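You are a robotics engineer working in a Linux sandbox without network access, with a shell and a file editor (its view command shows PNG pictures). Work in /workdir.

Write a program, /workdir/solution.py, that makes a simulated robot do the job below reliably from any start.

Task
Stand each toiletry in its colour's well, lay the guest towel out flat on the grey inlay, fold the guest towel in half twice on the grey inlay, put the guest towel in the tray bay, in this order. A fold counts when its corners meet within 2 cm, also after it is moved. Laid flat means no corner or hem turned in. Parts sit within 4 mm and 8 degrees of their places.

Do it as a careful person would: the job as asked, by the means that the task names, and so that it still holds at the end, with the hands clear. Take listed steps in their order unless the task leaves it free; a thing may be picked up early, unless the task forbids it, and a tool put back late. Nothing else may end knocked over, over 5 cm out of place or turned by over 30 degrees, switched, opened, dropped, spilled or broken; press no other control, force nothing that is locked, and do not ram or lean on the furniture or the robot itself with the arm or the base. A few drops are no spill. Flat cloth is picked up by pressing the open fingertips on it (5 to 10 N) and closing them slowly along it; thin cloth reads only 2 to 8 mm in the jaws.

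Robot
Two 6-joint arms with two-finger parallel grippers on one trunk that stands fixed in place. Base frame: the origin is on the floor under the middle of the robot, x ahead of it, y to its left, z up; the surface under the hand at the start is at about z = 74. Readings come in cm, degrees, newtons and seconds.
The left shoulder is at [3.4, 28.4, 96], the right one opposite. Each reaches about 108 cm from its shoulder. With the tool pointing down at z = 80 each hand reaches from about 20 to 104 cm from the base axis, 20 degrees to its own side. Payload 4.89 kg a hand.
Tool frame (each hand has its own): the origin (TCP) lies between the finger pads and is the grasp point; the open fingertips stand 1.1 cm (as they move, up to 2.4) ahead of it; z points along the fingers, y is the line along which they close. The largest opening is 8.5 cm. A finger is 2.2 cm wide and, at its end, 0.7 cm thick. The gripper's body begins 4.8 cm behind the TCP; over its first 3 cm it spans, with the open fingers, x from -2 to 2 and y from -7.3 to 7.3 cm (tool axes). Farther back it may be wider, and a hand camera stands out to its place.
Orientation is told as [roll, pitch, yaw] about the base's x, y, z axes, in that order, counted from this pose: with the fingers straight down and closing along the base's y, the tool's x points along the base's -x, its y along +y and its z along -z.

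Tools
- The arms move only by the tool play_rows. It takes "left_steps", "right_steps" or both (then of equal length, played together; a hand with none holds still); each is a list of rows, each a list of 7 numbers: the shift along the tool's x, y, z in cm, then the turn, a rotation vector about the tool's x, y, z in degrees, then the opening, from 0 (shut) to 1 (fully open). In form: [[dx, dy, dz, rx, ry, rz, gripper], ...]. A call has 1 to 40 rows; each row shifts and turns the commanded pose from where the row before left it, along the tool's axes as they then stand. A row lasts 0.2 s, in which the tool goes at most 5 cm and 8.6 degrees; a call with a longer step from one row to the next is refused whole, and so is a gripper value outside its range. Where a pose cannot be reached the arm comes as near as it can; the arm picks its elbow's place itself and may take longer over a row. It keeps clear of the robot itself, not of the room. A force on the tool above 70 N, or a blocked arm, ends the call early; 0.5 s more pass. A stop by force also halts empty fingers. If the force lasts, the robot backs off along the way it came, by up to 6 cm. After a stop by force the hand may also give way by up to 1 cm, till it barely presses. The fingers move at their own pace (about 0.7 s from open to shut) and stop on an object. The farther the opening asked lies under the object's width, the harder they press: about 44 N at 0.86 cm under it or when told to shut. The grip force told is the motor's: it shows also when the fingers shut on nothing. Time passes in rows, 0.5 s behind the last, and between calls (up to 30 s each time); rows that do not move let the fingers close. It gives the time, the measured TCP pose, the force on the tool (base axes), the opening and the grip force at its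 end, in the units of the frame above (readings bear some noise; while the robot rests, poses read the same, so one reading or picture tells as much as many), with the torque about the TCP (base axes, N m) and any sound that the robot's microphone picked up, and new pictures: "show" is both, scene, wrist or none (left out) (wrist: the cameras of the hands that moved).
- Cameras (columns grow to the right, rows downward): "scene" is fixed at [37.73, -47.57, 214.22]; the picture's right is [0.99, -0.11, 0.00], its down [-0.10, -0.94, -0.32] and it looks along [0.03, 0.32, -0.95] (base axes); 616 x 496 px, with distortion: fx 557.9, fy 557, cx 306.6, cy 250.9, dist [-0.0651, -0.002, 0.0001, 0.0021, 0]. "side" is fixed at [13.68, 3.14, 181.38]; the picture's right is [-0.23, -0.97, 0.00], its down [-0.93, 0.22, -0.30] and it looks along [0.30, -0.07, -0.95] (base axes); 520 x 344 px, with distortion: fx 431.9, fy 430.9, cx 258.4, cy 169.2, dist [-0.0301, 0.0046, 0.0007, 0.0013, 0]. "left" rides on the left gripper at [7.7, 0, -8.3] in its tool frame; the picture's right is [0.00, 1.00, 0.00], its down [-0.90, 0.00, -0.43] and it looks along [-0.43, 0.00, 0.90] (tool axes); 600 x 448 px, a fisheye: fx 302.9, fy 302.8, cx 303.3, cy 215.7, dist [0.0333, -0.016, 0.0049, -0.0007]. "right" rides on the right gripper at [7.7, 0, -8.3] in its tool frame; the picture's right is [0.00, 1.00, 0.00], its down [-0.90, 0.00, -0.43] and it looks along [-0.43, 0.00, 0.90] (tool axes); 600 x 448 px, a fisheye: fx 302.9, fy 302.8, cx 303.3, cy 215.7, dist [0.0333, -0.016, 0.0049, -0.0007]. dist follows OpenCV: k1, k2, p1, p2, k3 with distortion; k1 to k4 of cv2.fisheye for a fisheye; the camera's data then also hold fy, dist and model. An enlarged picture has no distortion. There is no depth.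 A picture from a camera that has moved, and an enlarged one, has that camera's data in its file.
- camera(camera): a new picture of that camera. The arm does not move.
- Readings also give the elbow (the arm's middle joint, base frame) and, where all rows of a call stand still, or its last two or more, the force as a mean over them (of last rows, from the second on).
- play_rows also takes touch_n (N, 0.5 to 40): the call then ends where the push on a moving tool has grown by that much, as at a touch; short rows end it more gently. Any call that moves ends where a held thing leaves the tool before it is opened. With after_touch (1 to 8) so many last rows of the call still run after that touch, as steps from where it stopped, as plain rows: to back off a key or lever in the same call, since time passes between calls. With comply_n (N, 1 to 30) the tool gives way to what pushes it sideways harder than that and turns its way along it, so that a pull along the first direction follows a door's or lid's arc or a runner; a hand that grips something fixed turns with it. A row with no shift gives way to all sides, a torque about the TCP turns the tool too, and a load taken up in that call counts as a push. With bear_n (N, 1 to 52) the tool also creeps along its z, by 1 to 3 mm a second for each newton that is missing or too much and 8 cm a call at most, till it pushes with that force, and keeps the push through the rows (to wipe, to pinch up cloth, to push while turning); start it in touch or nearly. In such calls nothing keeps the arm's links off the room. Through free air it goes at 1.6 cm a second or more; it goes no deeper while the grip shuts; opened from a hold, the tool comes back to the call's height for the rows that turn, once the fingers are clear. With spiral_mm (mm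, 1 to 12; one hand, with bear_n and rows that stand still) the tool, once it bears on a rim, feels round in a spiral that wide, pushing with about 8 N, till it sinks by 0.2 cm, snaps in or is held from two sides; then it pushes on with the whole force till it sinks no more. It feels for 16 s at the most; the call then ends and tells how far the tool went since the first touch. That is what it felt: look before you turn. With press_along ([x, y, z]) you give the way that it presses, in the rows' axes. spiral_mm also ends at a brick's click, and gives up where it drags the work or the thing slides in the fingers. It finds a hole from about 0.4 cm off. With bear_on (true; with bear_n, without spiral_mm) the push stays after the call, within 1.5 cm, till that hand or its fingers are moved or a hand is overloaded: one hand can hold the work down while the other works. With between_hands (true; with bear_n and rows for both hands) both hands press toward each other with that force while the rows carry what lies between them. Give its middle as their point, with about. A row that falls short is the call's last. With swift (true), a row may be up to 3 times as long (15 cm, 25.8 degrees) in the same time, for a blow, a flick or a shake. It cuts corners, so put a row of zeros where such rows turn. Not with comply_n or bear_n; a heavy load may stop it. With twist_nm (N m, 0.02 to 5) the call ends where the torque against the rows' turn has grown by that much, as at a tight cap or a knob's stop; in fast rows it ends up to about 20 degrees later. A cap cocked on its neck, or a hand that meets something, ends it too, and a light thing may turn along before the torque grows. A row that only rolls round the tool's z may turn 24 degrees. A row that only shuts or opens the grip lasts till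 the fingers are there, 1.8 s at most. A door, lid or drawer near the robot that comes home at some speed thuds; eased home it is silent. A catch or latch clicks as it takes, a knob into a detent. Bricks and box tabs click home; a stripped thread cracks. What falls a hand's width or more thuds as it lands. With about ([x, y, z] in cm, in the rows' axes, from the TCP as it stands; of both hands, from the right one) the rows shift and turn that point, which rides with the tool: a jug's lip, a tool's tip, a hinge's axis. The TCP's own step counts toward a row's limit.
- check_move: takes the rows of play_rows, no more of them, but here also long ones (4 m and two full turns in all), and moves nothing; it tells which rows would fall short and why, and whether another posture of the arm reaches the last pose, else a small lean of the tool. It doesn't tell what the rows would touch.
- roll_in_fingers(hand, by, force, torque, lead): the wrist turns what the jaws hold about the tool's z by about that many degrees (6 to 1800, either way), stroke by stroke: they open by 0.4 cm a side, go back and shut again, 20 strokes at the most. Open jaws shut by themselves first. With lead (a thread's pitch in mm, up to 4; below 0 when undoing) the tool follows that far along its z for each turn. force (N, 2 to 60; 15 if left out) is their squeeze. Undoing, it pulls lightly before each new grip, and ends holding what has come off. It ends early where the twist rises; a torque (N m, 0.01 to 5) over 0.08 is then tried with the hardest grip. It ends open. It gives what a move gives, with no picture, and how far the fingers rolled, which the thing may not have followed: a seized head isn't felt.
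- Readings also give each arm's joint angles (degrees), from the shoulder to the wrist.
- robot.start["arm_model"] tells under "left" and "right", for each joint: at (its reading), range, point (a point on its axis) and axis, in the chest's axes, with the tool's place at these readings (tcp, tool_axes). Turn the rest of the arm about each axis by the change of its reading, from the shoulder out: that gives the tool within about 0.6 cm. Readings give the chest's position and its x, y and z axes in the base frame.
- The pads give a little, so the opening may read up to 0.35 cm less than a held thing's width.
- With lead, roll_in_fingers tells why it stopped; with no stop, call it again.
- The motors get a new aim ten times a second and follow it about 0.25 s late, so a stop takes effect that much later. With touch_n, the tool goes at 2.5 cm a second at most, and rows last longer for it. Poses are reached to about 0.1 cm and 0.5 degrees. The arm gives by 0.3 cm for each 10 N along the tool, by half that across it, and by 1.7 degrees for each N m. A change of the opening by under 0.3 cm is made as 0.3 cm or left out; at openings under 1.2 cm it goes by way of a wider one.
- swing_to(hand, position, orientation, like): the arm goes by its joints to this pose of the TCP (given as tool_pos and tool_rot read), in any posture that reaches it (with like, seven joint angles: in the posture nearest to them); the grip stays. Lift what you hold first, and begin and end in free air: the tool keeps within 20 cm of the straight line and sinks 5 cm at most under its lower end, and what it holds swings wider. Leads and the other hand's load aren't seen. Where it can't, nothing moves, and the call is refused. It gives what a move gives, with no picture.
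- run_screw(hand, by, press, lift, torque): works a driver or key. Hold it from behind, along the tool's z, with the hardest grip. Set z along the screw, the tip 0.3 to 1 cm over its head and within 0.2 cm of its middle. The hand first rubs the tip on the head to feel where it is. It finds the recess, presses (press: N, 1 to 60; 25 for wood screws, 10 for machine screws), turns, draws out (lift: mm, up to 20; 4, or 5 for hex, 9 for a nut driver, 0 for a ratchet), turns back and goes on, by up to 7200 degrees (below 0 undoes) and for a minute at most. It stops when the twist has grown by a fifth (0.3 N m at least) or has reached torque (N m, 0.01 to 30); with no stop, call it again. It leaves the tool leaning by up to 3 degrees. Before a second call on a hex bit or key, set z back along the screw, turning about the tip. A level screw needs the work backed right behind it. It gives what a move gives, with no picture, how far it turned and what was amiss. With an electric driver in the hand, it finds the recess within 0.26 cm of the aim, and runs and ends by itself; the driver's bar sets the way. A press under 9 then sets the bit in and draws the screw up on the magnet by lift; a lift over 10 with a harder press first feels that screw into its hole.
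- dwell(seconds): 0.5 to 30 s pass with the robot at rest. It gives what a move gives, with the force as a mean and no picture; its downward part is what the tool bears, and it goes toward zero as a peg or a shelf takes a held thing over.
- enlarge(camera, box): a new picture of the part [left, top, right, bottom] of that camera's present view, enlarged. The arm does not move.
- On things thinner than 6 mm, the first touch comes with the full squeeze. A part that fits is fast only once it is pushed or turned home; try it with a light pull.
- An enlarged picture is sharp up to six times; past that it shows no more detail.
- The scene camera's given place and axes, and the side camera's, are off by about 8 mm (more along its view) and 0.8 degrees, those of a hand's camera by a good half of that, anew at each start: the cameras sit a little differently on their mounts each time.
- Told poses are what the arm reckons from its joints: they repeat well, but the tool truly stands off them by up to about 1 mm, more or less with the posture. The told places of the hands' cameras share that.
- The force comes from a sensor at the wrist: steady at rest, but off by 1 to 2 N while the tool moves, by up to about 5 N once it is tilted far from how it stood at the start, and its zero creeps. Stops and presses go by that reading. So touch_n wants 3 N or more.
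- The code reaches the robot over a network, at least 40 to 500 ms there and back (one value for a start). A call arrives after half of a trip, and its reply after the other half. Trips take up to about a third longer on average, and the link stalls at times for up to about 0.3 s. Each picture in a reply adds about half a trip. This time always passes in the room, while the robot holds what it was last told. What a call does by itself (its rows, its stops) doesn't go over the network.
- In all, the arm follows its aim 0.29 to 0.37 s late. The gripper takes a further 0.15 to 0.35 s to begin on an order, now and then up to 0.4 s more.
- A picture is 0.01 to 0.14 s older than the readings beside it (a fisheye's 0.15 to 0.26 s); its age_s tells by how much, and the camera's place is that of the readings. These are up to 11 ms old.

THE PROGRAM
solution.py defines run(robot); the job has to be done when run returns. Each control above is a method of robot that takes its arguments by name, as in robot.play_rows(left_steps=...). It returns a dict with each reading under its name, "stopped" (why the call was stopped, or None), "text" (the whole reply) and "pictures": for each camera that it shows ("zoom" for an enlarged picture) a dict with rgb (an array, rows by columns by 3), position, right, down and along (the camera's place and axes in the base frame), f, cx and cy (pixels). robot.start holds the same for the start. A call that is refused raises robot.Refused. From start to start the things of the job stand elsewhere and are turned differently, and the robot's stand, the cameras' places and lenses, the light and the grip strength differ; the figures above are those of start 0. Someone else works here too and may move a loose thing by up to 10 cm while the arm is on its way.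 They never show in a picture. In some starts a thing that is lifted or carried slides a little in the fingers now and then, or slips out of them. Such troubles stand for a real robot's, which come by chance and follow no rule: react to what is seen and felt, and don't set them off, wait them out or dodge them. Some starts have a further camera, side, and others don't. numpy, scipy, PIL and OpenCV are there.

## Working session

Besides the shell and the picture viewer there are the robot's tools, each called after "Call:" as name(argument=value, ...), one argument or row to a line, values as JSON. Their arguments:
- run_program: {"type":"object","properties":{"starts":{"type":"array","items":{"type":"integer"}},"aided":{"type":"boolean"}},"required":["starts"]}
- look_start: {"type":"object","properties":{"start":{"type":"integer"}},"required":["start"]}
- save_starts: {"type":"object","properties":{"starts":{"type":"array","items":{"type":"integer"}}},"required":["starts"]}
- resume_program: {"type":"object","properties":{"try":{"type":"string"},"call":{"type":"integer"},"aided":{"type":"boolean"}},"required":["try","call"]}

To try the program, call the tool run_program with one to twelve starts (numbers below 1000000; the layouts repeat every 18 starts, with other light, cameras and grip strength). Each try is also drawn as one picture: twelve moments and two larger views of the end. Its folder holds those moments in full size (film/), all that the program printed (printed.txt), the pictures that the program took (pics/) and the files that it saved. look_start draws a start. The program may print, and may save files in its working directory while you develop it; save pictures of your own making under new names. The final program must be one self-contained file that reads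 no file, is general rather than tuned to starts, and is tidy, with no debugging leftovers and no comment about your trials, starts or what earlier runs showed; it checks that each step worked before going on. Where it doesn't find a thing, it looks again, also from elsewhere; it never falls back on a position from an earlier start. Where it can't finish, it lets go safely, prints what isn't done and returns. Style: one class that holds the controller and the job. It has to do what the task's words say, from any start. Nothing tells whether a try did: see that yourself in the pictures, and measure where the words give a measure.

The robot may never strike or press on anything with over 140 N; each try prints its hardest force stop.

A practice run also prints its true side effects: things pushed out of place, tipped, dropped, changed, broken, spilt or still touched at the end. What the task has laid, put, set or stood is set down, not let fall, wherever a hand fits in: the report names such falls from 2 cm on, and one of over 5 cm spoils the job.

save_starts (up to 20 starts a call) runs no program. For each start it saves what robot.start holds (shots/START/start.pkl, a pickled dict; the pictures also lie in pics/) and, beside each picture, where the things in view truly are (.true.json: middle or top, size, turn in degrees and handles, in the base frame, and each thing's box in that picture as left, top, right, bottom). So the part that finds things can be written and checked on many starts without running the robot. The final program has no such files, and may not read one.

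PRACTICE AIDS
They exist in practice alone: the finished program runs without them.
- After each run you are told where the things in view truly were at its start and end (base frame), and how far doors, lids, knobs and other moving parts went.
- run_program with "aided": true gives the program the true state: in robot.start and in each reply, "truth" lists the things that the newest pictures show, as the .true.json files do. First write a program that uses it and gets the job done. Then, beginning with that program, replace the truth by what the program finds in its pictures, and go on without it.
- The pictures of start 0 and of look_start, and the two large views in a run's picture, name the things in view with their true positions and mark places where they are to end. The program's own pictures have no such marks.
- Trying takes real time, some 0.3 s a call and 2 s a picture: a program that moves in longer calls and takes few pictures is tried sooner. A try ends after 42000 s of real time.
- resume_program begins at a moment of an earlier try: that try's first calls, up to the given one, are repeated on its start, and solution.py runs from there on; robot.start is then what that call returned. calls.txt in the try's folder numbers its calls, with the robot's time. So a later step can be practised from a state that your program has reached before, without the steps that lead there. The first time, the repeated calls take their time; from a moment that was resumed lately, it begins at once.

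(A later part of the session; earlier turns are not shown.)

View /workdir/view/a.jpg

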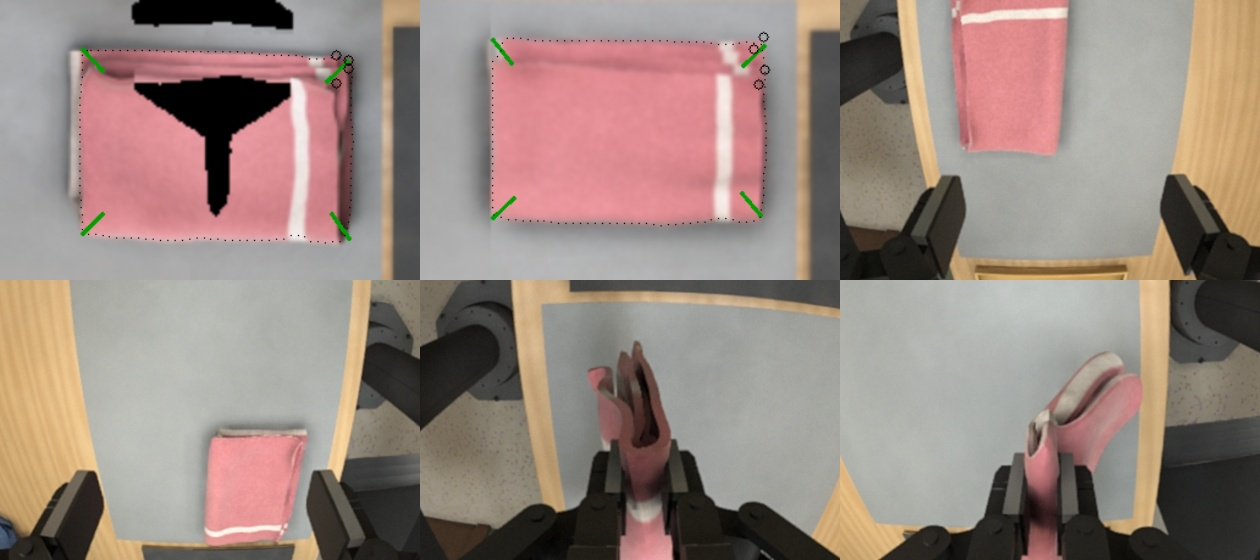

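```bash
cd /workdir/dev && cat mk.sh && cat p0_head.py
```

```text
#!/bin/bash
# mk.sh X [RUN CALL]: RUN = folder whose calibration is embedded for resume_program
cd /workdir; cat dev/p[0-9]_*.py dev/w_dev.py dev/w_$1.py > solution.py
python3 - "$2" "$3" <<'PY' >> solution.py
import sys,pickle,glob,base64
if sys.argv[1]:
    d=pickle.load(open(sorted(glob.glob('/workdir/runs/%s/v*.pkl'%sys.argv[1]))[-1],'rb'))
    d={k:d[k] for k in ('origin','mount','grey','state','arm','board') if k in d}; d['call']=int(sys.argv[2])
    print('STATE =',base64.b64encode(pickle.dumps(d)))
else: print('STATE = None')
PY
python3 -c "import solution"; date
"""Stands the toiletries in their wells, then spreads, folds and stows the guest towel.

Lengths are in cm, angles in degrees, forces in newtons. Places are told in the table frame: the
base's axes, with the origin on the middle of the grey inlay. A pose is a pair (place, tool axes).
"""
from collections import namedtuple
from itertools import product
from types import SimpleNamespace

import cv2
import numpy as np
from scipy import ndimage
from scipy.optimize import least_squares, minimize
from scipy.spatial.transform import Rotation

# The robot.
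HANDS = ("left", "right")
SIDE = {"left": 1, "right": -1}
OTHER = {"left": "right", "right": "left"}
OPEN = 8.5
ROW_SECONDS = 0.2
UP = np.array([0.0, 0.0, 1.0])
FINGERS_DOWN = np.diag([-1.0, 1.0, -1.0])
CAMERA_BOX = np.array(list(product((6.0, 7.5, 9.0, 10.2), (-2.2, -0.7, 0.7, 2.2), (-7.6, -9.6, -11.6))))

# The work station.
TABLE_HEIGHT = 74.0
INLAY_HALF = np.array([19.0, 25.0])
FRONT_EDGE, LEFT_WALL, RIGHT_WALL = -22.0, 55.5, -61.5
BOARD_TOP = 0.9

# Maps of the table top: rows run along x, columns along y.
CELL = 0.2
MAP_CORNER = np.array([-30.0, -64.0])
MAP_SHAPE = (380, 610)
PATCH = 160
CIRCLE = np.array([(np.cos(angle), np.sin(angle)) for angle in np.radians(np.arange(0, 360, 15))])

# The toiletries. A colour is a hue, its spread, and its least strength before grey and before wood.
Colour = namedtuple("Colour", "hue spread on_grey on_wood")
Kind = namedtuple("Kind", "radius height colour")
TOILETRIES = {
    "green": Kind(1.5, 4.8, Colour(-136, 30, 0.17, 0.17)),
    "yellow": Kind(1.2, 7.2, Colour(-80, 12, 0.30, 0.55)),
    "purple": Kind(1.8, 5.6, Colour(58, 24, 0.17, 0.17)),
    "pink": Kind(1.3, 6.8, Colour(8, 22, 0.13, 0.15)),
    "blue": Kind(1.6, 7.0, Colour(143, 28, 0.22, 0.18)),
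    "orange": Kind(1.4, 7.6, Colour(-47, 18, 0.30, 0.60)),
}
CAP_HEIGHT, CAP_SHARE = 1.5, 0.58
LABEL_BELOW_SHOULDER = np.array([2.35, 0.5])
SQUEEZE, RELEASE_SLACK = 0.9, 1.2
Bottle = namedtuple("Bottle", "name foot axis")

# The tray, from its middle. The wells lie along its x in the order of TOILETRIES.
TRAY_HALF, TRAY_TOP, TRAY_FLOOR = np.array([15.0, 13.5]), 2.2, 0.6
WELL_X = {name: 4.9 * (index - 2.5) for index, name in enumerate(TOILETRIES)}
WELL_Y, WELL_PLAY, TAG_Y, TAG_HALF = -8.5, 0.08, -11.9, np.array([1.0, 1.3])
BAY_Y, BAY_HALF = 3.4, np.array([14.3, 9.4])
OVER_WELLS = (-1, -48, 20, 90, 24)

TOWEL_LONG, TOWEL_SHORT, HEAP_HEIGHT = 45.0, 30.0, 7.0
TOWEL_COLOUR = Colour(3, 24, 0.16, 0.16)
Corner = namedtuple("Corner", "tip inward hems flaw short_hem_right")


def unit(vector):
    vector = np.asarray(vector, float)
    return vector / (np.linalg.norm(vector, axis=-1, keepdims=True) + 1e-12)


def span(a, b):
    return np.linalg.norm(np.subtract(a, b), axis=-1)


def wrap(angle, period=360):
    return (angle + period / 2) % period - period / 2


def bearing(vector):
    return np.degrees(np.arctan2(vector[1], vector[0]))


def turn(axis, angle):
    return Rotation.from_rotvec(unit(axis) * np.radians(angle)).as_matrix()


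def raised(points, height):
    """Points of the table's plane, put at a height."""
    points = np.asarray(points, float)[..., :2]
    return np.concatenate([points, np.full_like(points[..., :1], height)], -1)


def attitude(yaw=0.0, pitch=0.0):
    """Tool axes: fingers down, swung toward the hand's camera by pitch, then turned by yaw."""
    return turn(UP, yaw) @ turn([0, 1, 0], pitch) @ FINGERS_DOWN


def tip_ahead(opening):
    """How far the fingertips stand ahead of the TCP."""
    return np.sqrt(5.75 ** 2 - (opening / 2 - 0.57) ** 2) - 3.3


def rectangle(middle, half, yaw=0.0):
    signs = np.array([[-1, -1], [1, -1], [1, 1], [-1, 1]])
    return np.asarray(middle)[:2] + (signs * half) @ turn(UP, yaw)[:2, :2].T


def to_cells(points):
    return (np.asarray(points)[..., :2] - MAP_CORNER) / CELL


def from_cells(cells):
    return np.asarray(cells) * CELL + MAP_CORNER


def map_value(grid, points):
    cells = np.clip(np.rint(to_cells(points)).astype(int), 0, np.subtract(MAP_SHAPE, 1))
    return grid[cells[..., 0], cells[..., 1]]


def map_polygon(points):
    """The convex hull of the points as a mask on the map."""
    hull = cv2.convexHull(np.rint(to_cells(points).reshape(-1, 2)[:, ::-1] * 16).astype(np.int32))
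    return cv2.fillConvexPoly(np.zeros(MAP_SHAPE, np.uint8), hull, 1, shift=4) > 0


def distance_from(mask):
    return cv2.distanceTransform(np.uint8(~mask), cv2.DIST_L2, 5) * CELL


def grown(mask, by):
    """A mask on the map, widened or (below zero) narrowed."""
    return distance_from(mask) <= by if by >= 0 else distance_from(~mask) > -by


def largest_part(mask):
    labels, count = ndimage.label(mask)
    return labels == 1 + np.argmax(np.bincount(labels.ravel())[1:]) if count else mask


def sample(image, pixels):
    flat = pixels.reshape(-1, pixels.shape[-2], 2).astype(np.float32)
    values = cv2.remap(image, flat, None, cv2.INTER_LINEAR)
    return values.reshape(pixels.shape[:-1] + image.shape[2:])


def tint(rgb):
    """Hue and strength of colours that are told relative to the inlay's grey."""
    red, green, blue = np.moveaxis(np.log(np.maximum(rgb, 1e-3)), -1, 0)
    return np.degrees(np.arctan2(blue - green, red - green)), np.hypot(red - green, blue - green)


def descend(cost, start, steps):
    """The nearest minimum of a cost, sought with first steps of the given sizes."""
    simplex = np.vstack([np.zeros(len(steps)), np.eye(len(steps))])
    options = dict(initial_simplex=simplex, xatol=0.06, fatol=np.inf, maxfev=200)
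    return start + steps * minimize(lambda x: cost(start + steps * x), simplex[0],
                                    method="Nelder-Mead", options=options).x


def require(condition, complaint):
    """Ends the present step, which its caller may try anew."""
    if not condition:
        raise RuntimeError(complaint)


class Housekeeper:
    """The controller of both arms, and the job."""

    def __init__(self, robot):
        self.robot = robot
        self.reading = robot.start
        hands_middle = np.mean([robot.start[hand + "_tool_pos"] for hand in HANDS], axis=0)
        self.origin = raised(hands_middle, TABLE_HEIGHT)
        self.opening = {hand: OPEN for hand in HANDS}
        self.mount_error = {hand: np.zeros(6) for hand in HANDS}
        self.grey = {hand: np.full(3, 170.0) for hand in HANDS}
        self.map_points = from_cells(np.moveaxis(np.indices(MAP_SHAPE), 0, -1))
        self.towel = np.zeros(MAP_SHAPE, bool)
        self.stripes = np.zeros(MAP_SHAPE, bool)
        self.board = np.zeros(MAP_SHAPE, bool)
        self.clutter = np.zeros(MAP_SHAPE, bool)
        self.inlay = map_polygon(rectangle([0, 0], INLAY_HALF))
        self.tray = None
        self.bottles = {}
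        self.seated = set()
        self.held = dict.fromkeys(HANDS)
        self.setbacks = dict.fromkeys(TOILETRIES, 0)

    # ---------------------------------------------------------------- moving

    def pose(self, hand):
        axes = Rotation.from_euler("xyz", self.reading[hand + "_tool_rot"], degrees=True)
        return self.reading[hand + "_tool_pos"] - self.origin, axes.as_matrix() @ FINGERS_DOWN

    def width(self, hand):
        return self.reading[hand + "_grip_width"]

    def force(self, hand):
        return np.array(self.reading[hand + "_wrist_force"])

    def arm(self, hand, place, axes):
        """The arm's posture for a pose: heading, stretch, wrist angles and the wrist's housings."""
        base = np.add(self.robot.start["arm_model"][hand]["point"][0],
                      self.reading["chest position"]) - self.origin
        wrist = place - 24.2 * axes[:, 2]
        offset = np.arcsin(13.4 / max(span(wrist[:2], base[:2]), 14.0))
        heading = bearing(wrist - base) + SIDE[hand] * np.degrees(offset)
        across = turn(UP, heading)[:, 1]
        ahead = unit(np.cross(axes[:, 2], across))
        knee = wrist - 10.0 * ahead
        outward = SIDE[hand] * across
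        return SimpleNamespace(
            heading=heading,
            stretch=span(knee + 13.4 * outward, base),
            bend=np.degrees(np.arcsin(np.clip(axes[:, 2] @ outward, -1, 1))),
            roll=np.degrees(np.arctan2(-axes[:, 1] @ ahead, -axes[:, 0] @ ahead)),
            housings=np.array([wrist, knee, knee + 13.4 * outward]))

    def coordinates(self, hand, place, axes):
        """A pose as place, lean and yaw; between such, the wrist stays inside its range."""
        place = np.asarray(place, float)
        lean = unit(np.cross(-UP, axes[:, 2])) * np.arccos(np.clip(-axes[2, 2], -1, 1))
        yaw = bearing(Rotation.from_rotvec(-lean).apply(-axes[:, 0]))
        heading = self.arm(hand, place, axes).heading
        return np.array([*place, *np.degrees(lean[:2]), heading + wrap(yaw - heading)])

    @staticmethod
    def pose_at(coordinates):
        lean = Rotation.from_rotvec(np.radians([*coordinates[3:5], 0.0])).as_matrix()
        return coordinates[:3], lean @ attitude(coordinates[5])

    def play(self, rows, **options):
        """Plays rows whose last number is the opening in cm. Returns why they stopped, if so."""
        for first in range(0, len(next(iter(rows.values()))), 40):
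            steps = {hand + "_steps": [[*map(float, row[:6]), float(row[6]) / OPEN]
                                       for row in rows[hand][first:first + 40]] for hand in rows}
            self.reading = self.robot.play_rows(**steps, **options)
            if self.reading["stopped"]:
                break
        return self.reading["stopped"]

    def move(self, *waypoints, speed=22.0, smooth=2, **options):
        """Goes through waypoints, each a dict of poses by hand. Tells whether a touch ended it."""
        hands = list(waypoints[0])
        path = [np.array([self.coordinates(hand, *self.pose(hand)) for hand in hands])]
        for waypoint in waypoints:
            goal = np.array([self.coordinates(hand, *waypoint[hand]) for hand in hands])
            count = max(span(goal[:, :3], path[-1][:, :3]).max() / (speed * ROW_SECONDS),
                        span(goal[:, 3:], path[-1][:, 3:]).max() / 7.5, 1)
            path += list(np.linspace(path[-1], goal, int(np.ceil(count)) + 1)[1:])
        path = path[:1] * (smooth - 1) + path + path[-1:] * (smooth - 1)
        path = [np.mean(path[i:i + smooth], axis=0) for i in range(len(path) - smooth + 1)]
        rows = {hand: [] for hand in hands}
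        while len(path) > 1:
            steps = [self.step(self.pose_at(a), self.pose_at(b)) for a, b in zip(*path[:2])]
            if max(np.linalg.norm(step[3:]) for step in steps) > 8.5:
                path.insert(1, (path[0] + path[1]) / 2)
                continue
            path.pop(0)
            for hand, step in zip(hands, steps):
                rows[hand].append([*step, self.opening[hand]])
        stopped = self.play(rows, **options)
        require(not stopped or "touch_n" in options and "left the tool" not in stopped, stopped)
        return bool(stopped)

    @staticmethod
    def step(start, end):
        turning = Rotation.from_matrix(start[1].T @ end[1]).as_rotvec()
        return np.array([*(start[1].T @ (end[0] - start[0])), *np.degrees(turning)])

    def shift(self, hands, by, **options):
        poses = {hand: self.pose(hand) for hand in hands}
        return self.move({hand: (place + by, axes) for hand, (place, axes) in poses.items()},
                         **options)

    def grip(self, hands, opening, rows=1):
        steps = {hand: [[0] * 6 + [width] for width in
                        np.linspace(self.opening[hand], opening, rows + 1)[1:]] for hand in hands}
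        self.opening.update(dict.fromkeys(hands, opening))
        self.play(steps)

    def rest(self, rows=2):
        self.play({hand: [[0] * 6 + [self.opening[hand]]] * rows for hand in HANDS})

    @staticmethod
    def gripper_shape(opening):
        """Points on the gripper in the tool frame, by finger, section and point."""
        tip, half = tip_ahead(opening), opening / 2
        cuts = np.array([(tip, 1.1, half, half + 0.75), (tip - 3.7, 1.15, half, half + 1.5),
                         (tip - 4.6, 1.95, half - 0.2, half + 3.1),
                         (-7.8, 2.0, 0.0, 5.6 + 0.4 * half), (-10.0, 3.6, 0.0, 4.6 + 0.3 * half),
                         (-22.0, 3.8, 0.0, 3.8)])
        z, wide, inner, outer = np.linspace(cuts[:-1], cuts[1:], 7).transpose(2, 1, 0)
        outline = list(product((-1, 0, 1), (0, 0.33, 0.67, 1)))
        return np.array([np.concatenate(
            [np.stack([x * wide, side * (inner + y * (outer - inner)), z], -1) for x, y in outline],
            axis=1) for side in (1, -1)])

    # ---------------------------------------------------------------- seeing

    def look(self, hand):
        return self.view_of(hand, self.robot.camera(camera=hand)["pictures"][hand])

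    def view_of(self, hand, picture):
        """A picture with its camera's true place, what the fingers leave free, and true colours."""
        view = SimpleNamespace(hand=hand, picture=picture)
        self.mount(view, self.mount_error[hand])
        raw = cv2.GaussianBlur(picture["rgb"].astype(np.float32), (0, 0), 0.7) + 4
        free = np.zeros(raw.shape[:2], np.uint8)
        cv2.circle(free, (int(picture["cx"]), int(picture["cy"])), 335, 1, -1)
        place, axes = self.pose(hand)
        free[int(self.project(view, place + axes @ [3.7, 0, -6.0])[1]):] = 0
        for finger in self.gripper_shape(self.width(hand)):
            for section in finger[:3]:
                pixels = self.project(view, place + section @ axes.T).astype(np.int32)
                cv2.fillConvexPoly(free, cv2.convexHull(pixels), 0)
        view.free = cv2.erode(free, np.ones((7, 7)), borderValue=0).astype(np.float32)
        inlay = np.mgrid[-17:17:0.5, -23:20:0.5].transpose(1, 2, 0)
        pixels = self.project(view, raised(inlay, 0))
        colours = sample(raw, pixels)[sample(view.free, pixels) > 0.99]
        colours = colours[colours.min(axis=1) > 60]
        redness = np.log(colours[:, 0] / colours[:, 1])
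        if len(colours) > 600 and np.percentile(redness, 8) < 0.12:
            self.grey[hand] = np.median(colours[redness < np.percentile(redness, 8) + 0.05], axis=0)
        view.rgb = (raw / self.grey[hand]).astype(np.float32)
        behind = self.locate(view, np.indices(free.shape[::-1]).T, 0)
        on_grey = (np.abs(behind[..., :2]) < INLAY_HALF - 0.4).all(axis=-1)
        on_grey |= map_value(grown(self.board, -1), behind)
        view.colours = {name: self.likeness(view.rgb, kind.colour, on_grey) * view.free
                        for name, kind in TOILETRIES.items()}
        return view

    @staticmethod
    def likeness(rgb, colour, on_grey=True):
        """From 0 to 1, how well pixels agree with a colour."""
        hue, strength = tint(rgb)
        least = np.where(on_grey, colour.on_grey, colour.on_wood).astype(np.float32)
        return (np.clip((colour.spread - np.abs(wrap(hue - colour.hue))) / 6 + 0.5, 0, 1)
                * np.clip(2.5 * strength / least - 2, 0, 1) * (rgb.max(axis=-1) > 0.16))

    def mount(self, view, error):
        told = np.column_stack([view.picture[key] for key in ("right", "down", "along")])
        view.place = view.picture["position"] + told @ error[:3] - self.origin
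        view.axes = told @ Rotation.from_rotvec(np.radians(error[3:])).as_matrix()

    @staticmethod
    def project(view, points):
        lens = view.picture
        local = (points - view.place) @ view.axes
        off_axis = np.hypot(local[..., 0], local[..., 1]) + 1e-9
        angle = np.minimum(np.arctan2(off_axis, local[..., 2]), 1.5)
        scale = angle * np.polyval([*lens["dist"][::-1], 1], angle ** 2) / off_axis
        return (lens["cx"], lens["cy"]) + local[..., :2] * scale[..., None] * (lens["f"], lens["fy"])

    @staticmethod
    def locate(view, pixels, height):
        """Where the rays of pixels meet a level plane."""
        lens = view.picture
        flat = (np.asarray(pixels, float) - (lens["cx"], lens["cy"])) / (lens["f"], lens["fy"])
        angle = bent = np.linalg.norm(flat, axis=-1, keepdims=True) + 1e-9
        for _ in range(5):
            angle = bent / np.polyval([*lens["dist"][::-1], 1], angle ** 2)
        rays = np.concatenate([flat / bent * np.sin(angle), np.cos(angle)], -1) @ view.axes.T
        return view.place + rays * (height - view.place[2]) / np.minimum(rays[..., 2:], -1e-3)

    def top_view(self, views, height):
        """The map's colours, each from the steepest view of it, and the mask of what is seen."""
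        points = raised(self.map_points, height)
        rgb, best = np.ones(MAP_SHAPE + (3,), np.float32), np.full(MAP_SHAPE, 0.5)
        for view in views:
            pixels = self.project(view, points)
            steep = unit(view.place - points)[..., 2] * (sample(view.free, pixels) > 0.99)
            rgb[steep > best] = sample(view.rgb, pixels)[steep > best]
            best = np.maximum(best, steep)
        return rgb, best > 0.5

    def find_inlay(self, views):
        """Moves the origin to the grey rectangle in the wood. Tells whether there is one."""
        rgb, seen = self.top_view(views, 0)
        warmth = np.clip(np.log(rgb[..., 0] / rgb[..., 2]) - 0.22, -0.2, 0.2)
        warmth *= seen & (rgb.min(axis=-1) > 0.3)
        inner = np.pad(np.zeros(np.rint(2 * INLAY_HALF / CELL).astype(int) - 20), 10,
                       constant_values=-1)
        pattern = np.pad(inner, 10, constant_values=1).astype(np.float32)
        match = cv2.filter2D(warmth, -1, pattern / np.abs(pattern).sum(),
                             borderType=cv2.BORDER_CONSTANT)
        if match.max() < 0.05:
            return False
        self.origin = self.origin + raised(self.map_points[match == match.max()][0], 0)
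        return True

    def inlay_edges(self, view, middle, yaw, reach):
        """Pixels on the inlay's rim, each with that side's normal and the pixels per cm across."""
        found = []
        across = np.arange(-reach - 0.8, reach + 0.81, 0.05)
        for normal in np.array([[1, 0], [-1, 0], [0, 1], [0, -1]]):
            length = INLAY_HALF @ np.abs(normal[::-1]) - 1
            along = np.arange(-length, length, 0.1)[:, None, None] * normal[::-1]
            points = raised(normal * INLAY_HALF + along + across[:, None] * normal, 0)
            pixels = self.project(view, points @ turn(UP, yaw).T + raised(middle, 0))
            colours = ndimage.uniform_filter1d(sample(view.rgb, pixels), 5, axis=0)[2::5]
            slopes = ndimage.gaussian_filter1d(colours[..., 0] - colours[..., 2], 3, order=1)
            for line, colour, slope in zip(pixels[2::5], colours, slopes):
                k = 16 + np.argmax(slope[16:-16])
                if colour[k - 14:k + 15].min() < 0.25 or slope[k] <= max(slope[k - 1], slope[k + 1]):
                    continue
                red, green, blue = np.log(colour[k + 10] / colour[k - 10])
                if red - blue > 0.25 and 0.3 < (green - blue) / (red - blue) < 0.9 > abs(green) * 3:
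                    low, peak, high = slope[k - 1:k + 2]
                    stride = line[k + 1] - line[k]
                    pixel = line[k] + stride * (high - low) / (4 * peak - 2 * low - 2 * high)
                    found.append([*pixel, *normal, np.linalg.norm(stride) / 0.05])
        return np.reshape(found, (-1, 5))

    def fit_mount(self, views):
        """Fits a hand camera's mounting error and the inlay's middle to the inlay's rim."""
        def misfit(guess):
            parts = [guess[:6], guess[9:]]
            for view, edge in zip(views, edges):
                self.mount(view, guess[:6])
                points = self.locate(view, edge[:, :2], 0) - raised(guess[6:8], 0)
                out = ((points @ turn(UP, guess[8]))[:, :2] * edge[:, 2:4]).sum(axis=1)
                parts.append((out - np.abs(edge[:, 2:4]) @ INLAY_HALF) * edge[:, 4] - guess[9])
            return np.concatenate(parts)

        best = np.zeros(10)
        for reach in (2.2, 0.6):
            for view in views:
                self.mount(view, best[:6])
            edges = [self.inlay_edges(view, best[6:8], best[8], reach) for view in views]
            fit = least_squares(misfit, best, loss="soft_l1", f_scale=0.3)
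            best = fit.x
        require(len(fit.fun) > 200 and np.median(np.abs(fit.fun)) < 0.8, "the inlay is not clear")
        return best[:6], best[6:8]

    def calibrate(self, height):
        """Finds the inlay, and from several views of it how the cameras sit on the hands."""
        def both_look(x, y, z, yaw, pitch):
            self.move({hand: ([x, side * y, z], attitude(side * yaw, pitch))
                       for hand, side in SIDE.items()})
            return [self.look(hand) for hand in HANDS]

        views = both_look(0, 20, height, 0, 15)
        require(self.find_inlay(views), "the inlay is not in sight")
        for station in ((-1, 17, 26, 70, 35), (-12, 18, 16, 0, 10), (-1, 21, 26, -80, 10)):
            views += both_look(*station)
        middles = []
        for hand in HANDS:
            self.mount_error[hand], middle = self.fit_mount([v for v in views if v.hand == hand])
            middles.append(middle)
        self.origin = self.origin + raised(np.mean(middles, axis=0), 0)
```

```bash
cd /workdir/dev && cat p3_towel.py && cat w_dev.py && cat w_f.py
```

```text
    # ---------------------------------------------------------------- seeing the towel

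    def see_towel(self, views, height=0.5):
        """Maps the towel: its pink, joined across the white stripes."""
        rgb, seen = self.top_view(views, height)
        pink = grown(grown((self.likeness(rgb, TOWEL_COLOUR) > 0.5) & seen, -0.25), 0.25)
        self.towel = ndimage.binary_fill_holes(largest_part(grown(grown(pink, 1.5), -1.5)))
        self.stripes = self.towel & ~pink & seen & (rgb.min(axis=-1) > 0.7)

    def outline(self):
        """The towel's outline, anticlockwise, with a point for each cell's length."""
        require(self.towel.sum() * CELL ** 2 > 30, "the towel is not in sight")
        cells = cv2.findContours(np.uint8(self.towel), cv2.RETR_EXTERNAL, cv2.CHAIN_APPROX_NONE)[0][0]
        points = ndimage.gaussian_filter1d(from_cells(cells[:, 0, ::-1]), 1, axis=0, mode="wrap")
        along = np.cumsum(span(points, np.roll(points, 1, axis=0)))
        return np.transpose([np.interp(np.arange(0, along[-1], CELL), along, values, period=along[-1])
                             for values in points.T])

    def towel_corners(self):
        """The outline's corners. A true corner that lies flat has a flaw below 1."""
        outline, corners = self.outline(), []
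        back, ahead = (np.roll(outline, cells, axis=0) - outline for cells in (20, -20))
        angles = (bearing(back.T) - bearing(ahead.T)) % 360
        for index in np.flatnonzero((angles == ndimage.minimum_filter1d(angles, 41, mode="wrap"))
                                    & (angles < 135)):
            peak = outline[index]
            hems = [outline.take(index + way * np.arange(8, 36), axis=0, mode="wrap") for way in (1, -1)]
            right, left = (unit(hem[14:].mean(axis=0) - hem[:14].mean(axis=0)) for hem in hems)
            angle = (bearing(left) - bearing(right)) % 360
            reach = np.linalg.lstsq(np.c_[right, -left], np.mean(hems[1] - hems[0], axis=0), rcond=None)[0]
            tip = hems[0].mean(axis=0) + reach[0] * right
            flaw = max(span(tip, peak) / 0.9, abs(angle - 90) / 18)
            inward = unit(back[index] + ahead[index])
            corners.append(Corner(tip if span(tip, peak) < 2.2 and abs(angle - 90) < 18 else peak, inward, (right, left), flaw,
                                  self.stripe_lean(peak, inward)))
        require(corners, "the towel shows no corner")
        return corners

    def stripe_lean(self, tip, inward):
        """Near 1 if a stripe runs along the hem on the right of a corner, near -1 if on its left."""
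        points = self.map_points[self.stripes & (span(self.map_points, tip) < 6)]
        if len(points) * CELL ** 2 < 2:
            return 0.0
        return np.corrcoef(points @ inward, points @ [inward[1], -inward[0]])[0, 1]

    def inspect_towel(self, height=0.5):
        self.see_towel(self.look_from(left=(0, 13, 31, -90, 2), right=(0, -13, 31, 90, 2)), height)
        return self.towel_corners()

    # ---------------------------------------------------------------- handling cloth

    def fingertips_at(self, hand, point, yaw, lean=0):
        """The pose with the shut fingers' tips at a point, leaning as far as the arm's reach needs."""
        across = turn(UP, self.arm(hand, point, FINGERS_DOWN).heading)[:, 1]
        for angle in range(lean, 45, 3):
            axes = turn(across, -angle) @ attitude(yaw)
            place = point - tip_ahead(0) * axes[:, 2]
            if self.arm(hand, place, axes).stretch < 80:
                break
        return place, axes

    def pinch(self, grasps, opening, press=10, thickness=0.6):
        """Pinches up cloth. A grasp is a place, a yaw, and 1 or -1 for a finger that stays there."""
        self.opening.update(dict.fromkeys(grasps, opening))
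        goals, rows = {}, {}
        for hand, (place, yaw, staying) in grasps.items():
            between = raised(place, thickness + 1.2) - staying * opening / 2 * attitude(yaw)[:, 1]
            goals[hand] = self.fingertips_at(hand, between, yaw)
            rows[hand] = [[0] * 6 + [opening]] * 8 + [
                [0, staying * opening / 10, 0, 0, 0, 0, width] for width in np.linspace(opening, 0, 6)[1:]]
            rows[hand] += [[0] * 7] * 4
        self.travel(goals)
        self.opening.update(dict.fromkeys(grasps, 0))
        self.play(rows, bear_n=press)
        self.check_hold(grasps)

    def check_hold(self, hands=HANDS):
        for hand in hands:
            require(self.width(hand) > 0.14, f"the {hand} hand holds no cloth")

    def pinch_corners(self, inset=2.5, **corners):
        self.pinch({hand: (corner.tip + inset * corner.inward, bearing(corner.inward), 0)
                    for hand, corner in corners.items()}, 4.5)

    @staticmethod
    def hem_grasp(corner, toward, depth, inset=1.3):
        """The grasp across that hem of a corner which leads toward a place, with the camera outside."""
        along, other = sorted(corner.hems, key=lambda hem: hem @ (corner.tip - toward))
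        staying = np.sign(wrap(bearing(other) - bearing(along)))
        return corner.tip + inset * along + depth * other, bearing(along), staying

    def release(self, hands=HANDS):
        self.grip(hands, 4.0, rows=3)
        self.shift(hands, 7 * UP, speed=10, smooth=3)

    @staticmethod
    def abreast(x, z, spacing, yaw):
        """Poses of both hands, alike on either side of the inlay's middle."""
        return {hand: (np.array([x, side * spacing / 2, z]), attitude(-side * yaw))
                for hand, side in SIDE.items()}

    def tension(self):
        self.rest()
        way = unit(self.pose("left")[0] - self.pose("right")[0])
        return (self.force("right") - self.force("left")) @ way / 2

    def stretch(self, z, spacing, most, yaw):
        """Holds the towel up and parts the hands till it is taut. Returns their spacing."""
        self.move(self.abreast(-8, z, spacing, yaw), smooth=5)
        slack, pull = self.tension(), 0
        while spacing < most and pull < 3:
            spacing += 2.0 if pull < 0.6 else 0.7
            self.move(self.abreast(-8, z, spacing, yaw), speed=5, smooth=1)
            pull = self.tension() - slack
        self.check_hold()
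        return spacing

    def drag_over_edge(self, z, spacing, yaw, *waypoints):
        """Hangs the towel in front of the table and draws it up over the edge, which trails it flat."""
        self.move(self.abreast(FRONT_EDGE - 5, z, spacing, yaw),
                  self.abreast(FRONT_EDGE - 5, z - 18, spacing, yaw), smooth=5)
        self.move(*waypoints, speed=15, smooth=3)
        self.check_hold()

    # ---------------------------------------------------------------- spreading the towel

    def trail_out(self, hand, corner):
        """Hangs the towel from a corner and trails it sideways. Returns the end that trails."""
        side = SIDE[hand]
        self.stand_aside(OTHER[hand])
        self.pinch_corners(**{hand: corner})
        place, axes = self.pose(hand)
        self.move({hand: (raised(place, 10), axes)},
                  {hand: ([-6, -7 * side, 54], attitude(-60 * side, -25))}, speed=20, smooth=6)
        self.move({hand: ([-6, 9 * side, 45], attitude(-75 * side, -10))},
                  {hand: ([-6, 26 * side, 32], attitude(-90 * side))}, speed=15, smooth=6)
        self.check_hold([hand])
        self.see_towel(self.look_from(**{OTHER[hand]: (-6, -side, 20, 90 * side, 5)}))
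        outline = self.outline()
        end = outline[side * outline[:, 1] < (side * outline[:, 1]).min() + 0.8].mean(axis=0)
        near = self.map_points[self.towel & (span(self.map_points, end) < 8)]
        return Corner(end, unit(near.mean(axis=0) - end), None, 1, 0)

    def unfold(self, corners):
        """From any heap to a hold on both corners of a long hem, by way of the diagonal."""
        behind = self.map_points[self.towel].mean(axis=0) + [1.5, 0]
        corner = max(corners, key=lambda c: span(c.tip, behind) - c.flaw + 3 * abs(c.short_hem_right))
        hand = "left" if corner.short_hem_right > -0.1 else "right"
        side = SIDE[hand]
        self.pinch_corners(1.8, **{OTHER[hand]: self.trail_out(hand, corner)})
        spacing = self.stretch(32, 36, 46, 90)
        self.drag_over_edge(32, spacing, 90, self.abreast(3, 10, spacing, 90), self.abreast(12, 5, spacing, 90))
        self.release([hand])
        self.see_towel(self.look_from(**{hand: (-3, 10 * side, 20, 0, 10)}))
        flap = min(self.towel_corners(), key=lambda corner: span(corner.tip, (-13, 11 * side)))
        self.pinch_corners(**{hand: flap})

    def lay_out(self):
        """Lays the towel, held by the corners of a long hem, on the inlay."""
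        spacing = self.stretch(37, 32, 46, 100)
        self.drag_over_edge(37, spacing, 100, self.abreast(0, 8, spacing, 135),
                            self.abreast(12.5, 3.3, spacing, 135))
        self.release()


import pickle, time, traceback, builtins, base64
np.set_printoptions(precision=2, suppress=True, linewidth=250)
def print(*a):
    with open('log.txt', 'a') as f: builtins.print(*a, file=f)
def f1(x, n=1): return ','.join(('%.*f' % (n, v)) for v in np.ravel(x))
NAMES={'green':'lip balm pot','yellow':'sun lotion flask','purple':'bath salts jar','pink':'hand cream flask','blue':'mouthwash flask','orange':'bath oil flask'}
class Dev(Housekeeper):
    n = 0; T = {}; calls = 0; t0 = time.time(); fails = 0
    def where(self):
        return '>'.join([f.name for f in traceback.extract_stack()[:-2] if hasattr(Housekeeper, f.name) and f.name not in ('attempt', 'move', 'play') and f.lineno < Dev.where.__code__.co_firstlineno][-3:])
    def look(self, hand):
        r = self.robot.camera(camera=hand); p = r['pictures'][hand]; self.calls += 1
        for t in r.get('truth') or []: self.T[t['name']] = t
        self.n += 1
        pickle.dump(dict(hand=hand, pic={k: x for k, x in p.items() if k != 'rgb'}, png=cv2.imencode('.png', p['rgb'])[1], reading={k: x for k, x in self.reading.items() if k != 'pictures'}, origin=self.origin, mount=self.mount_error, grey=self.grey, truth=r.get('truth'), arm=self.robot.start['arm_model'], where=self.where(),
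                         state=dict(tray=self.tray, seated=self.seated), board=np.packbits(self.board)), open('v%03d.pkl' % self.n, 'wb'))
        tw = [t for t in r.get('truth') or [] if t['name'] == 'guest towel']
        print('  #%d V%d' % (self.calls, self.n), hand, self.where())
        if tw and len(self.seated) == 6: self.true_towel(tw[0])
        return self.view_of(hand, p)
    def true_towel(self, t, tag=''):
        C = np.array(t['own_corners']) - self.origin; s = 'TRUE %s %s top %.1f open %s' % (tag, ' | '.join(f1(c) for c in C), t['top_z'] - 74, t['lies_open'])
        if s != getattr(self, 'lasts', ''): print(s, {k: x for k, x in t.items() if k not in ('name', 'centre', 'top_z', 'own_corners', 'lies_open', 'corners', 'box')} or '')
        self.lasts = s; return C
    def scene(self, tag=''):
        r = self.robot.camera(camera='scene'); self.calls += 1; self.n += 1
        cv2.imwrite('s%03d.png' % self.n, r['pictures']['scene']['rgb'][..., ::-1]); print('  #%d S%d' % (self.calls, self.n), tag)
        tw = [t for t in r.get('truth') or [] if t['name'] == 'guest towel']
        if tw: return self.true_towel(tw[0], tag)
    def play(self, rows, **o):
        s = super().play(rows, **o); self.calls += (len(next(iter(rows.values()))) + 39) // 40
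        print('  #%d t%.0f' % (self.calls, self.reading['t']), self.where(), *['%s %s/%s F%s w%.2f/%.0f' % (h[0].upper(), f1(self.pose(h)[0]), f1(self.coordinates(h, *self.pose(h))[3:], 0), f1(self.force(h), 0), self.width(h), self.reading[h + '_finger_force']) for h in rows], (s or '')[:90], *[l for l in self.reading['text'].splitlines() if 'sound' in l or 'spiral' in l or 'felt' in l or 'heard' in l or 'short' in l or 'reach' in l])
        return s
    def err(self, b):
        t = self.T.get(NAMES[b.name])
        return '' if not t else 'err %s tilt %s/%.0f' % (f1(b.foot + b.axis * TOILETRIES[b.name].height / 2 + self.origin - t['centre'], 2), t.get('tilt'), np.degrees(np.arccos(min(b.axis[2], 1))))
    def survey(self):
        super().survey()
        print('SURVEY tray', self.tray, sorted(self.seated), *['%s %s' % (n, self.err(b)) for n, b in self.bottles.items() if n not in self.seated], 'real %.0f' % (time.time() - self.t0))
    def take(self, plan, *a):
        print('TAKE', plan.hand, plan.bottle, '->', plan.goal.foot, plan.goal.axis, 'cost %.1f' % plan.cost, plan.slack)
        super().take(plan, *a); print('TOOK', self.err(self.carried(plan.hand)))
    def glimpse(self, hand):
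        g = super().glimpse(hand); print('GLIMPSE', g - self.held[hand].foot, self.err(self.carried(hand))); return g
    def let_go(self, hand):
        b = self.carried(hand); print('LETGO', b.name, b.foot, 'well', b.foot - self.well(b.name)); super().let_go(hand)
    def towel_corners(self):
        c = super().towel_corners(); print('SEEN area %.0f' % (self.towel.sum() * CELL ** 2), ' | '.join('%s %.0f f%.1f s%.1f' % (f1(k.tip), bearing(k.inward), k.flaw, k.short_hem_right) for k in c)); return c
    def tension(self):
        t = super().tension(); print('TENSION %.1f at %.1f' % (t, span(self.pose('left')[0], self.pose('right')[0]))); return t
    def attempt(self, step, *a):
        ok = super().attempt(step, *a)
        if not ok: self.fails += 1; print('FAILED', step.__name__)
        return ok
def run(robot):
    h = Dev(robot); ok = None
    if STATE and robot.start['t'] > 1:
        d = pickle.loads(base64.b64decode(STATE)); robot.start['arm_model'] = d['arm']
        if 'left_tool_pos' not in robot.start: raise SystemExit('resume at a move')
        h.origin, h.mount_error, h.grey, h.tray = d['origin'], d['mount'], d['grey'], d['state']['tray']
        if 'board' in d: h.board = np.unpackbits(d['board'])[:h.board.size].reshape(MAP_SHAPE) > 0
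        h.seated = set(TOILETRIES); h.bottles = {n: Bottle(n, h.well(n), UP) for n in h.seated}; h.calls = d['call']
        h.opening = {k: 0 if h.reading[k + '_finger_force'] > 5 else min(h.width(k), OPEN) for k in HANDS}
    try: ok = main(h)
    except Exception: print(traceback.format_exc()); builtins.print(traceback.format_exc()[-200:])
    builtins.print(ok, 'fails', h.fails, 'real %.0f' % (time.time() - h.t0))
def quad(h, z=.5):
    C = h.inspect_towel(z)
    return {k: max(C, key=lambda c: c.tip @ v) for k, v in dict(NL=[-1, 1], NR=[-1, -1], FL=[1, 1], FR=[1, -1]).items()}
def handy(h, hand, g):
    p, yaw, st = g
    return (p, wrap(yaw + 180), -st) if abs(yaw) > 135 else g
def fold(h, src, dst, d, op, d2, z, off=(0, 0), press=10, arc=.33, th=.6):
    G = {k: handy(h, k, h.hem_grasp(src[k], src[OTHER[k]].tip, d, 1.3 if th < 1 or k == 'right' else 2)) for k in HANDS}
    a, b = (unit(c['left'].tip - c['right'].tip) for c in (src, dst))
    m0, m1 = ((c['left'].tip + c['right'].tip) / 2 for c in (src, dst))
    way = unit(m1 - m0 - b * (b @ (m1 - m0))); half = span(G['left'][0], G['right'][0]) / 2
    E = {k: m1 + off + SIDE[k] * half * b - d2 * way for k in HANDS}; dy = wrap(bearing(b) - bearing(a))
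    h.pinch(G, op, press, th); L = span(m0, m1) - 2 * d
    def wp(s, zz, on=0): return {k: h.fingertips_at(k, raised(G[k][0] + s * (E[k] - G[k][0]) + on * way, zz), G[k][1] + s * dy) for k in HANDS}
    h.move(wp(.1, L * .12 + .5), wp(.3, L * arc * .82), wp(.5, L * arc), wp(.7, L * arc * .82), wp(.92, z + L * .05), wp(1, z), speed=12, smooth=3); h.scene('held')
    h.grip(HANDS, 2.5, rows=2); h.scene('open')
    h.move(wp(1, z + 1.2, 2), wp(1, z + 6, 5), speed=6); h.look('left'); h.look('right')
def nudge(h, N, f, th):
    h.opening.update(dict.fromkeys(N, 0))
    h.travel({k: h.fingertips_at(k, raised(p, th + 1), 0) for k, (p, by) in N.items()})
    h.play({k: [[0] * 7] * 7 + [[*(raised(by, 0) @ h.pose(k)[1] / 5), 0, 0, 0, 0]] * 5 + [[0] * 7] for k, (p, by) in N.items()}, bear_n=f); h.scene('nudged')
    h.shift(N, 4 * UP); h.scene('up')
def carry(h, Q, a, b, d, op, press):
    G = {k: h.hem_grasp(Q[c], Q[o].tip, d, 2.5) for k, c, o in (('left', a, b), ('right', b, a))}
    h.pinch(G, op, press, 2.6); h.scene('pinched'); h.look('left'); h.look('right')
    P = {k: h.pose(k) for k in HANDS}; way = unit(h.map_points[h.towel].mean(0) - (G['left'][0] + G['right'][0]) / 2)
    def wp(s, z): return {k: (raised(P[k][0][:2] + s * way, z), P[k][1]) for k in HANDS}
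    h.move(wp(2, 8), wp(6, 20), speed=10, smooth=4); h.scene('hang'); h.look('left'); h.look('right')
    h.move(wp(12, 17), wp(-2, 4.2), speed=10, smooth=3); h.scene('laid')
    h.grip(HANDS, op + 1, rows=3); h.shift(HANDS, 7 * UP, speed=8)
def main(h):
    nudge(h, dict(left=((-10, 18), np.array([0, 1.2])), right=((14, 5), np.array([0, -.8]))), 3, 1.2)
    Q = quad(h, .9)
    fold(h, dict(left=Q['FL'], right=Q['FR']), dict(left=Q['NL'], right=Q['NR']), 4, 5.2, 3, 2.2, th=1.2)
    Q = quad(h, 1.5)
    carry(h, Q, 'FL', 'FR', 5, 6.5, 12)
    Q = quad(h, 1.5)
```

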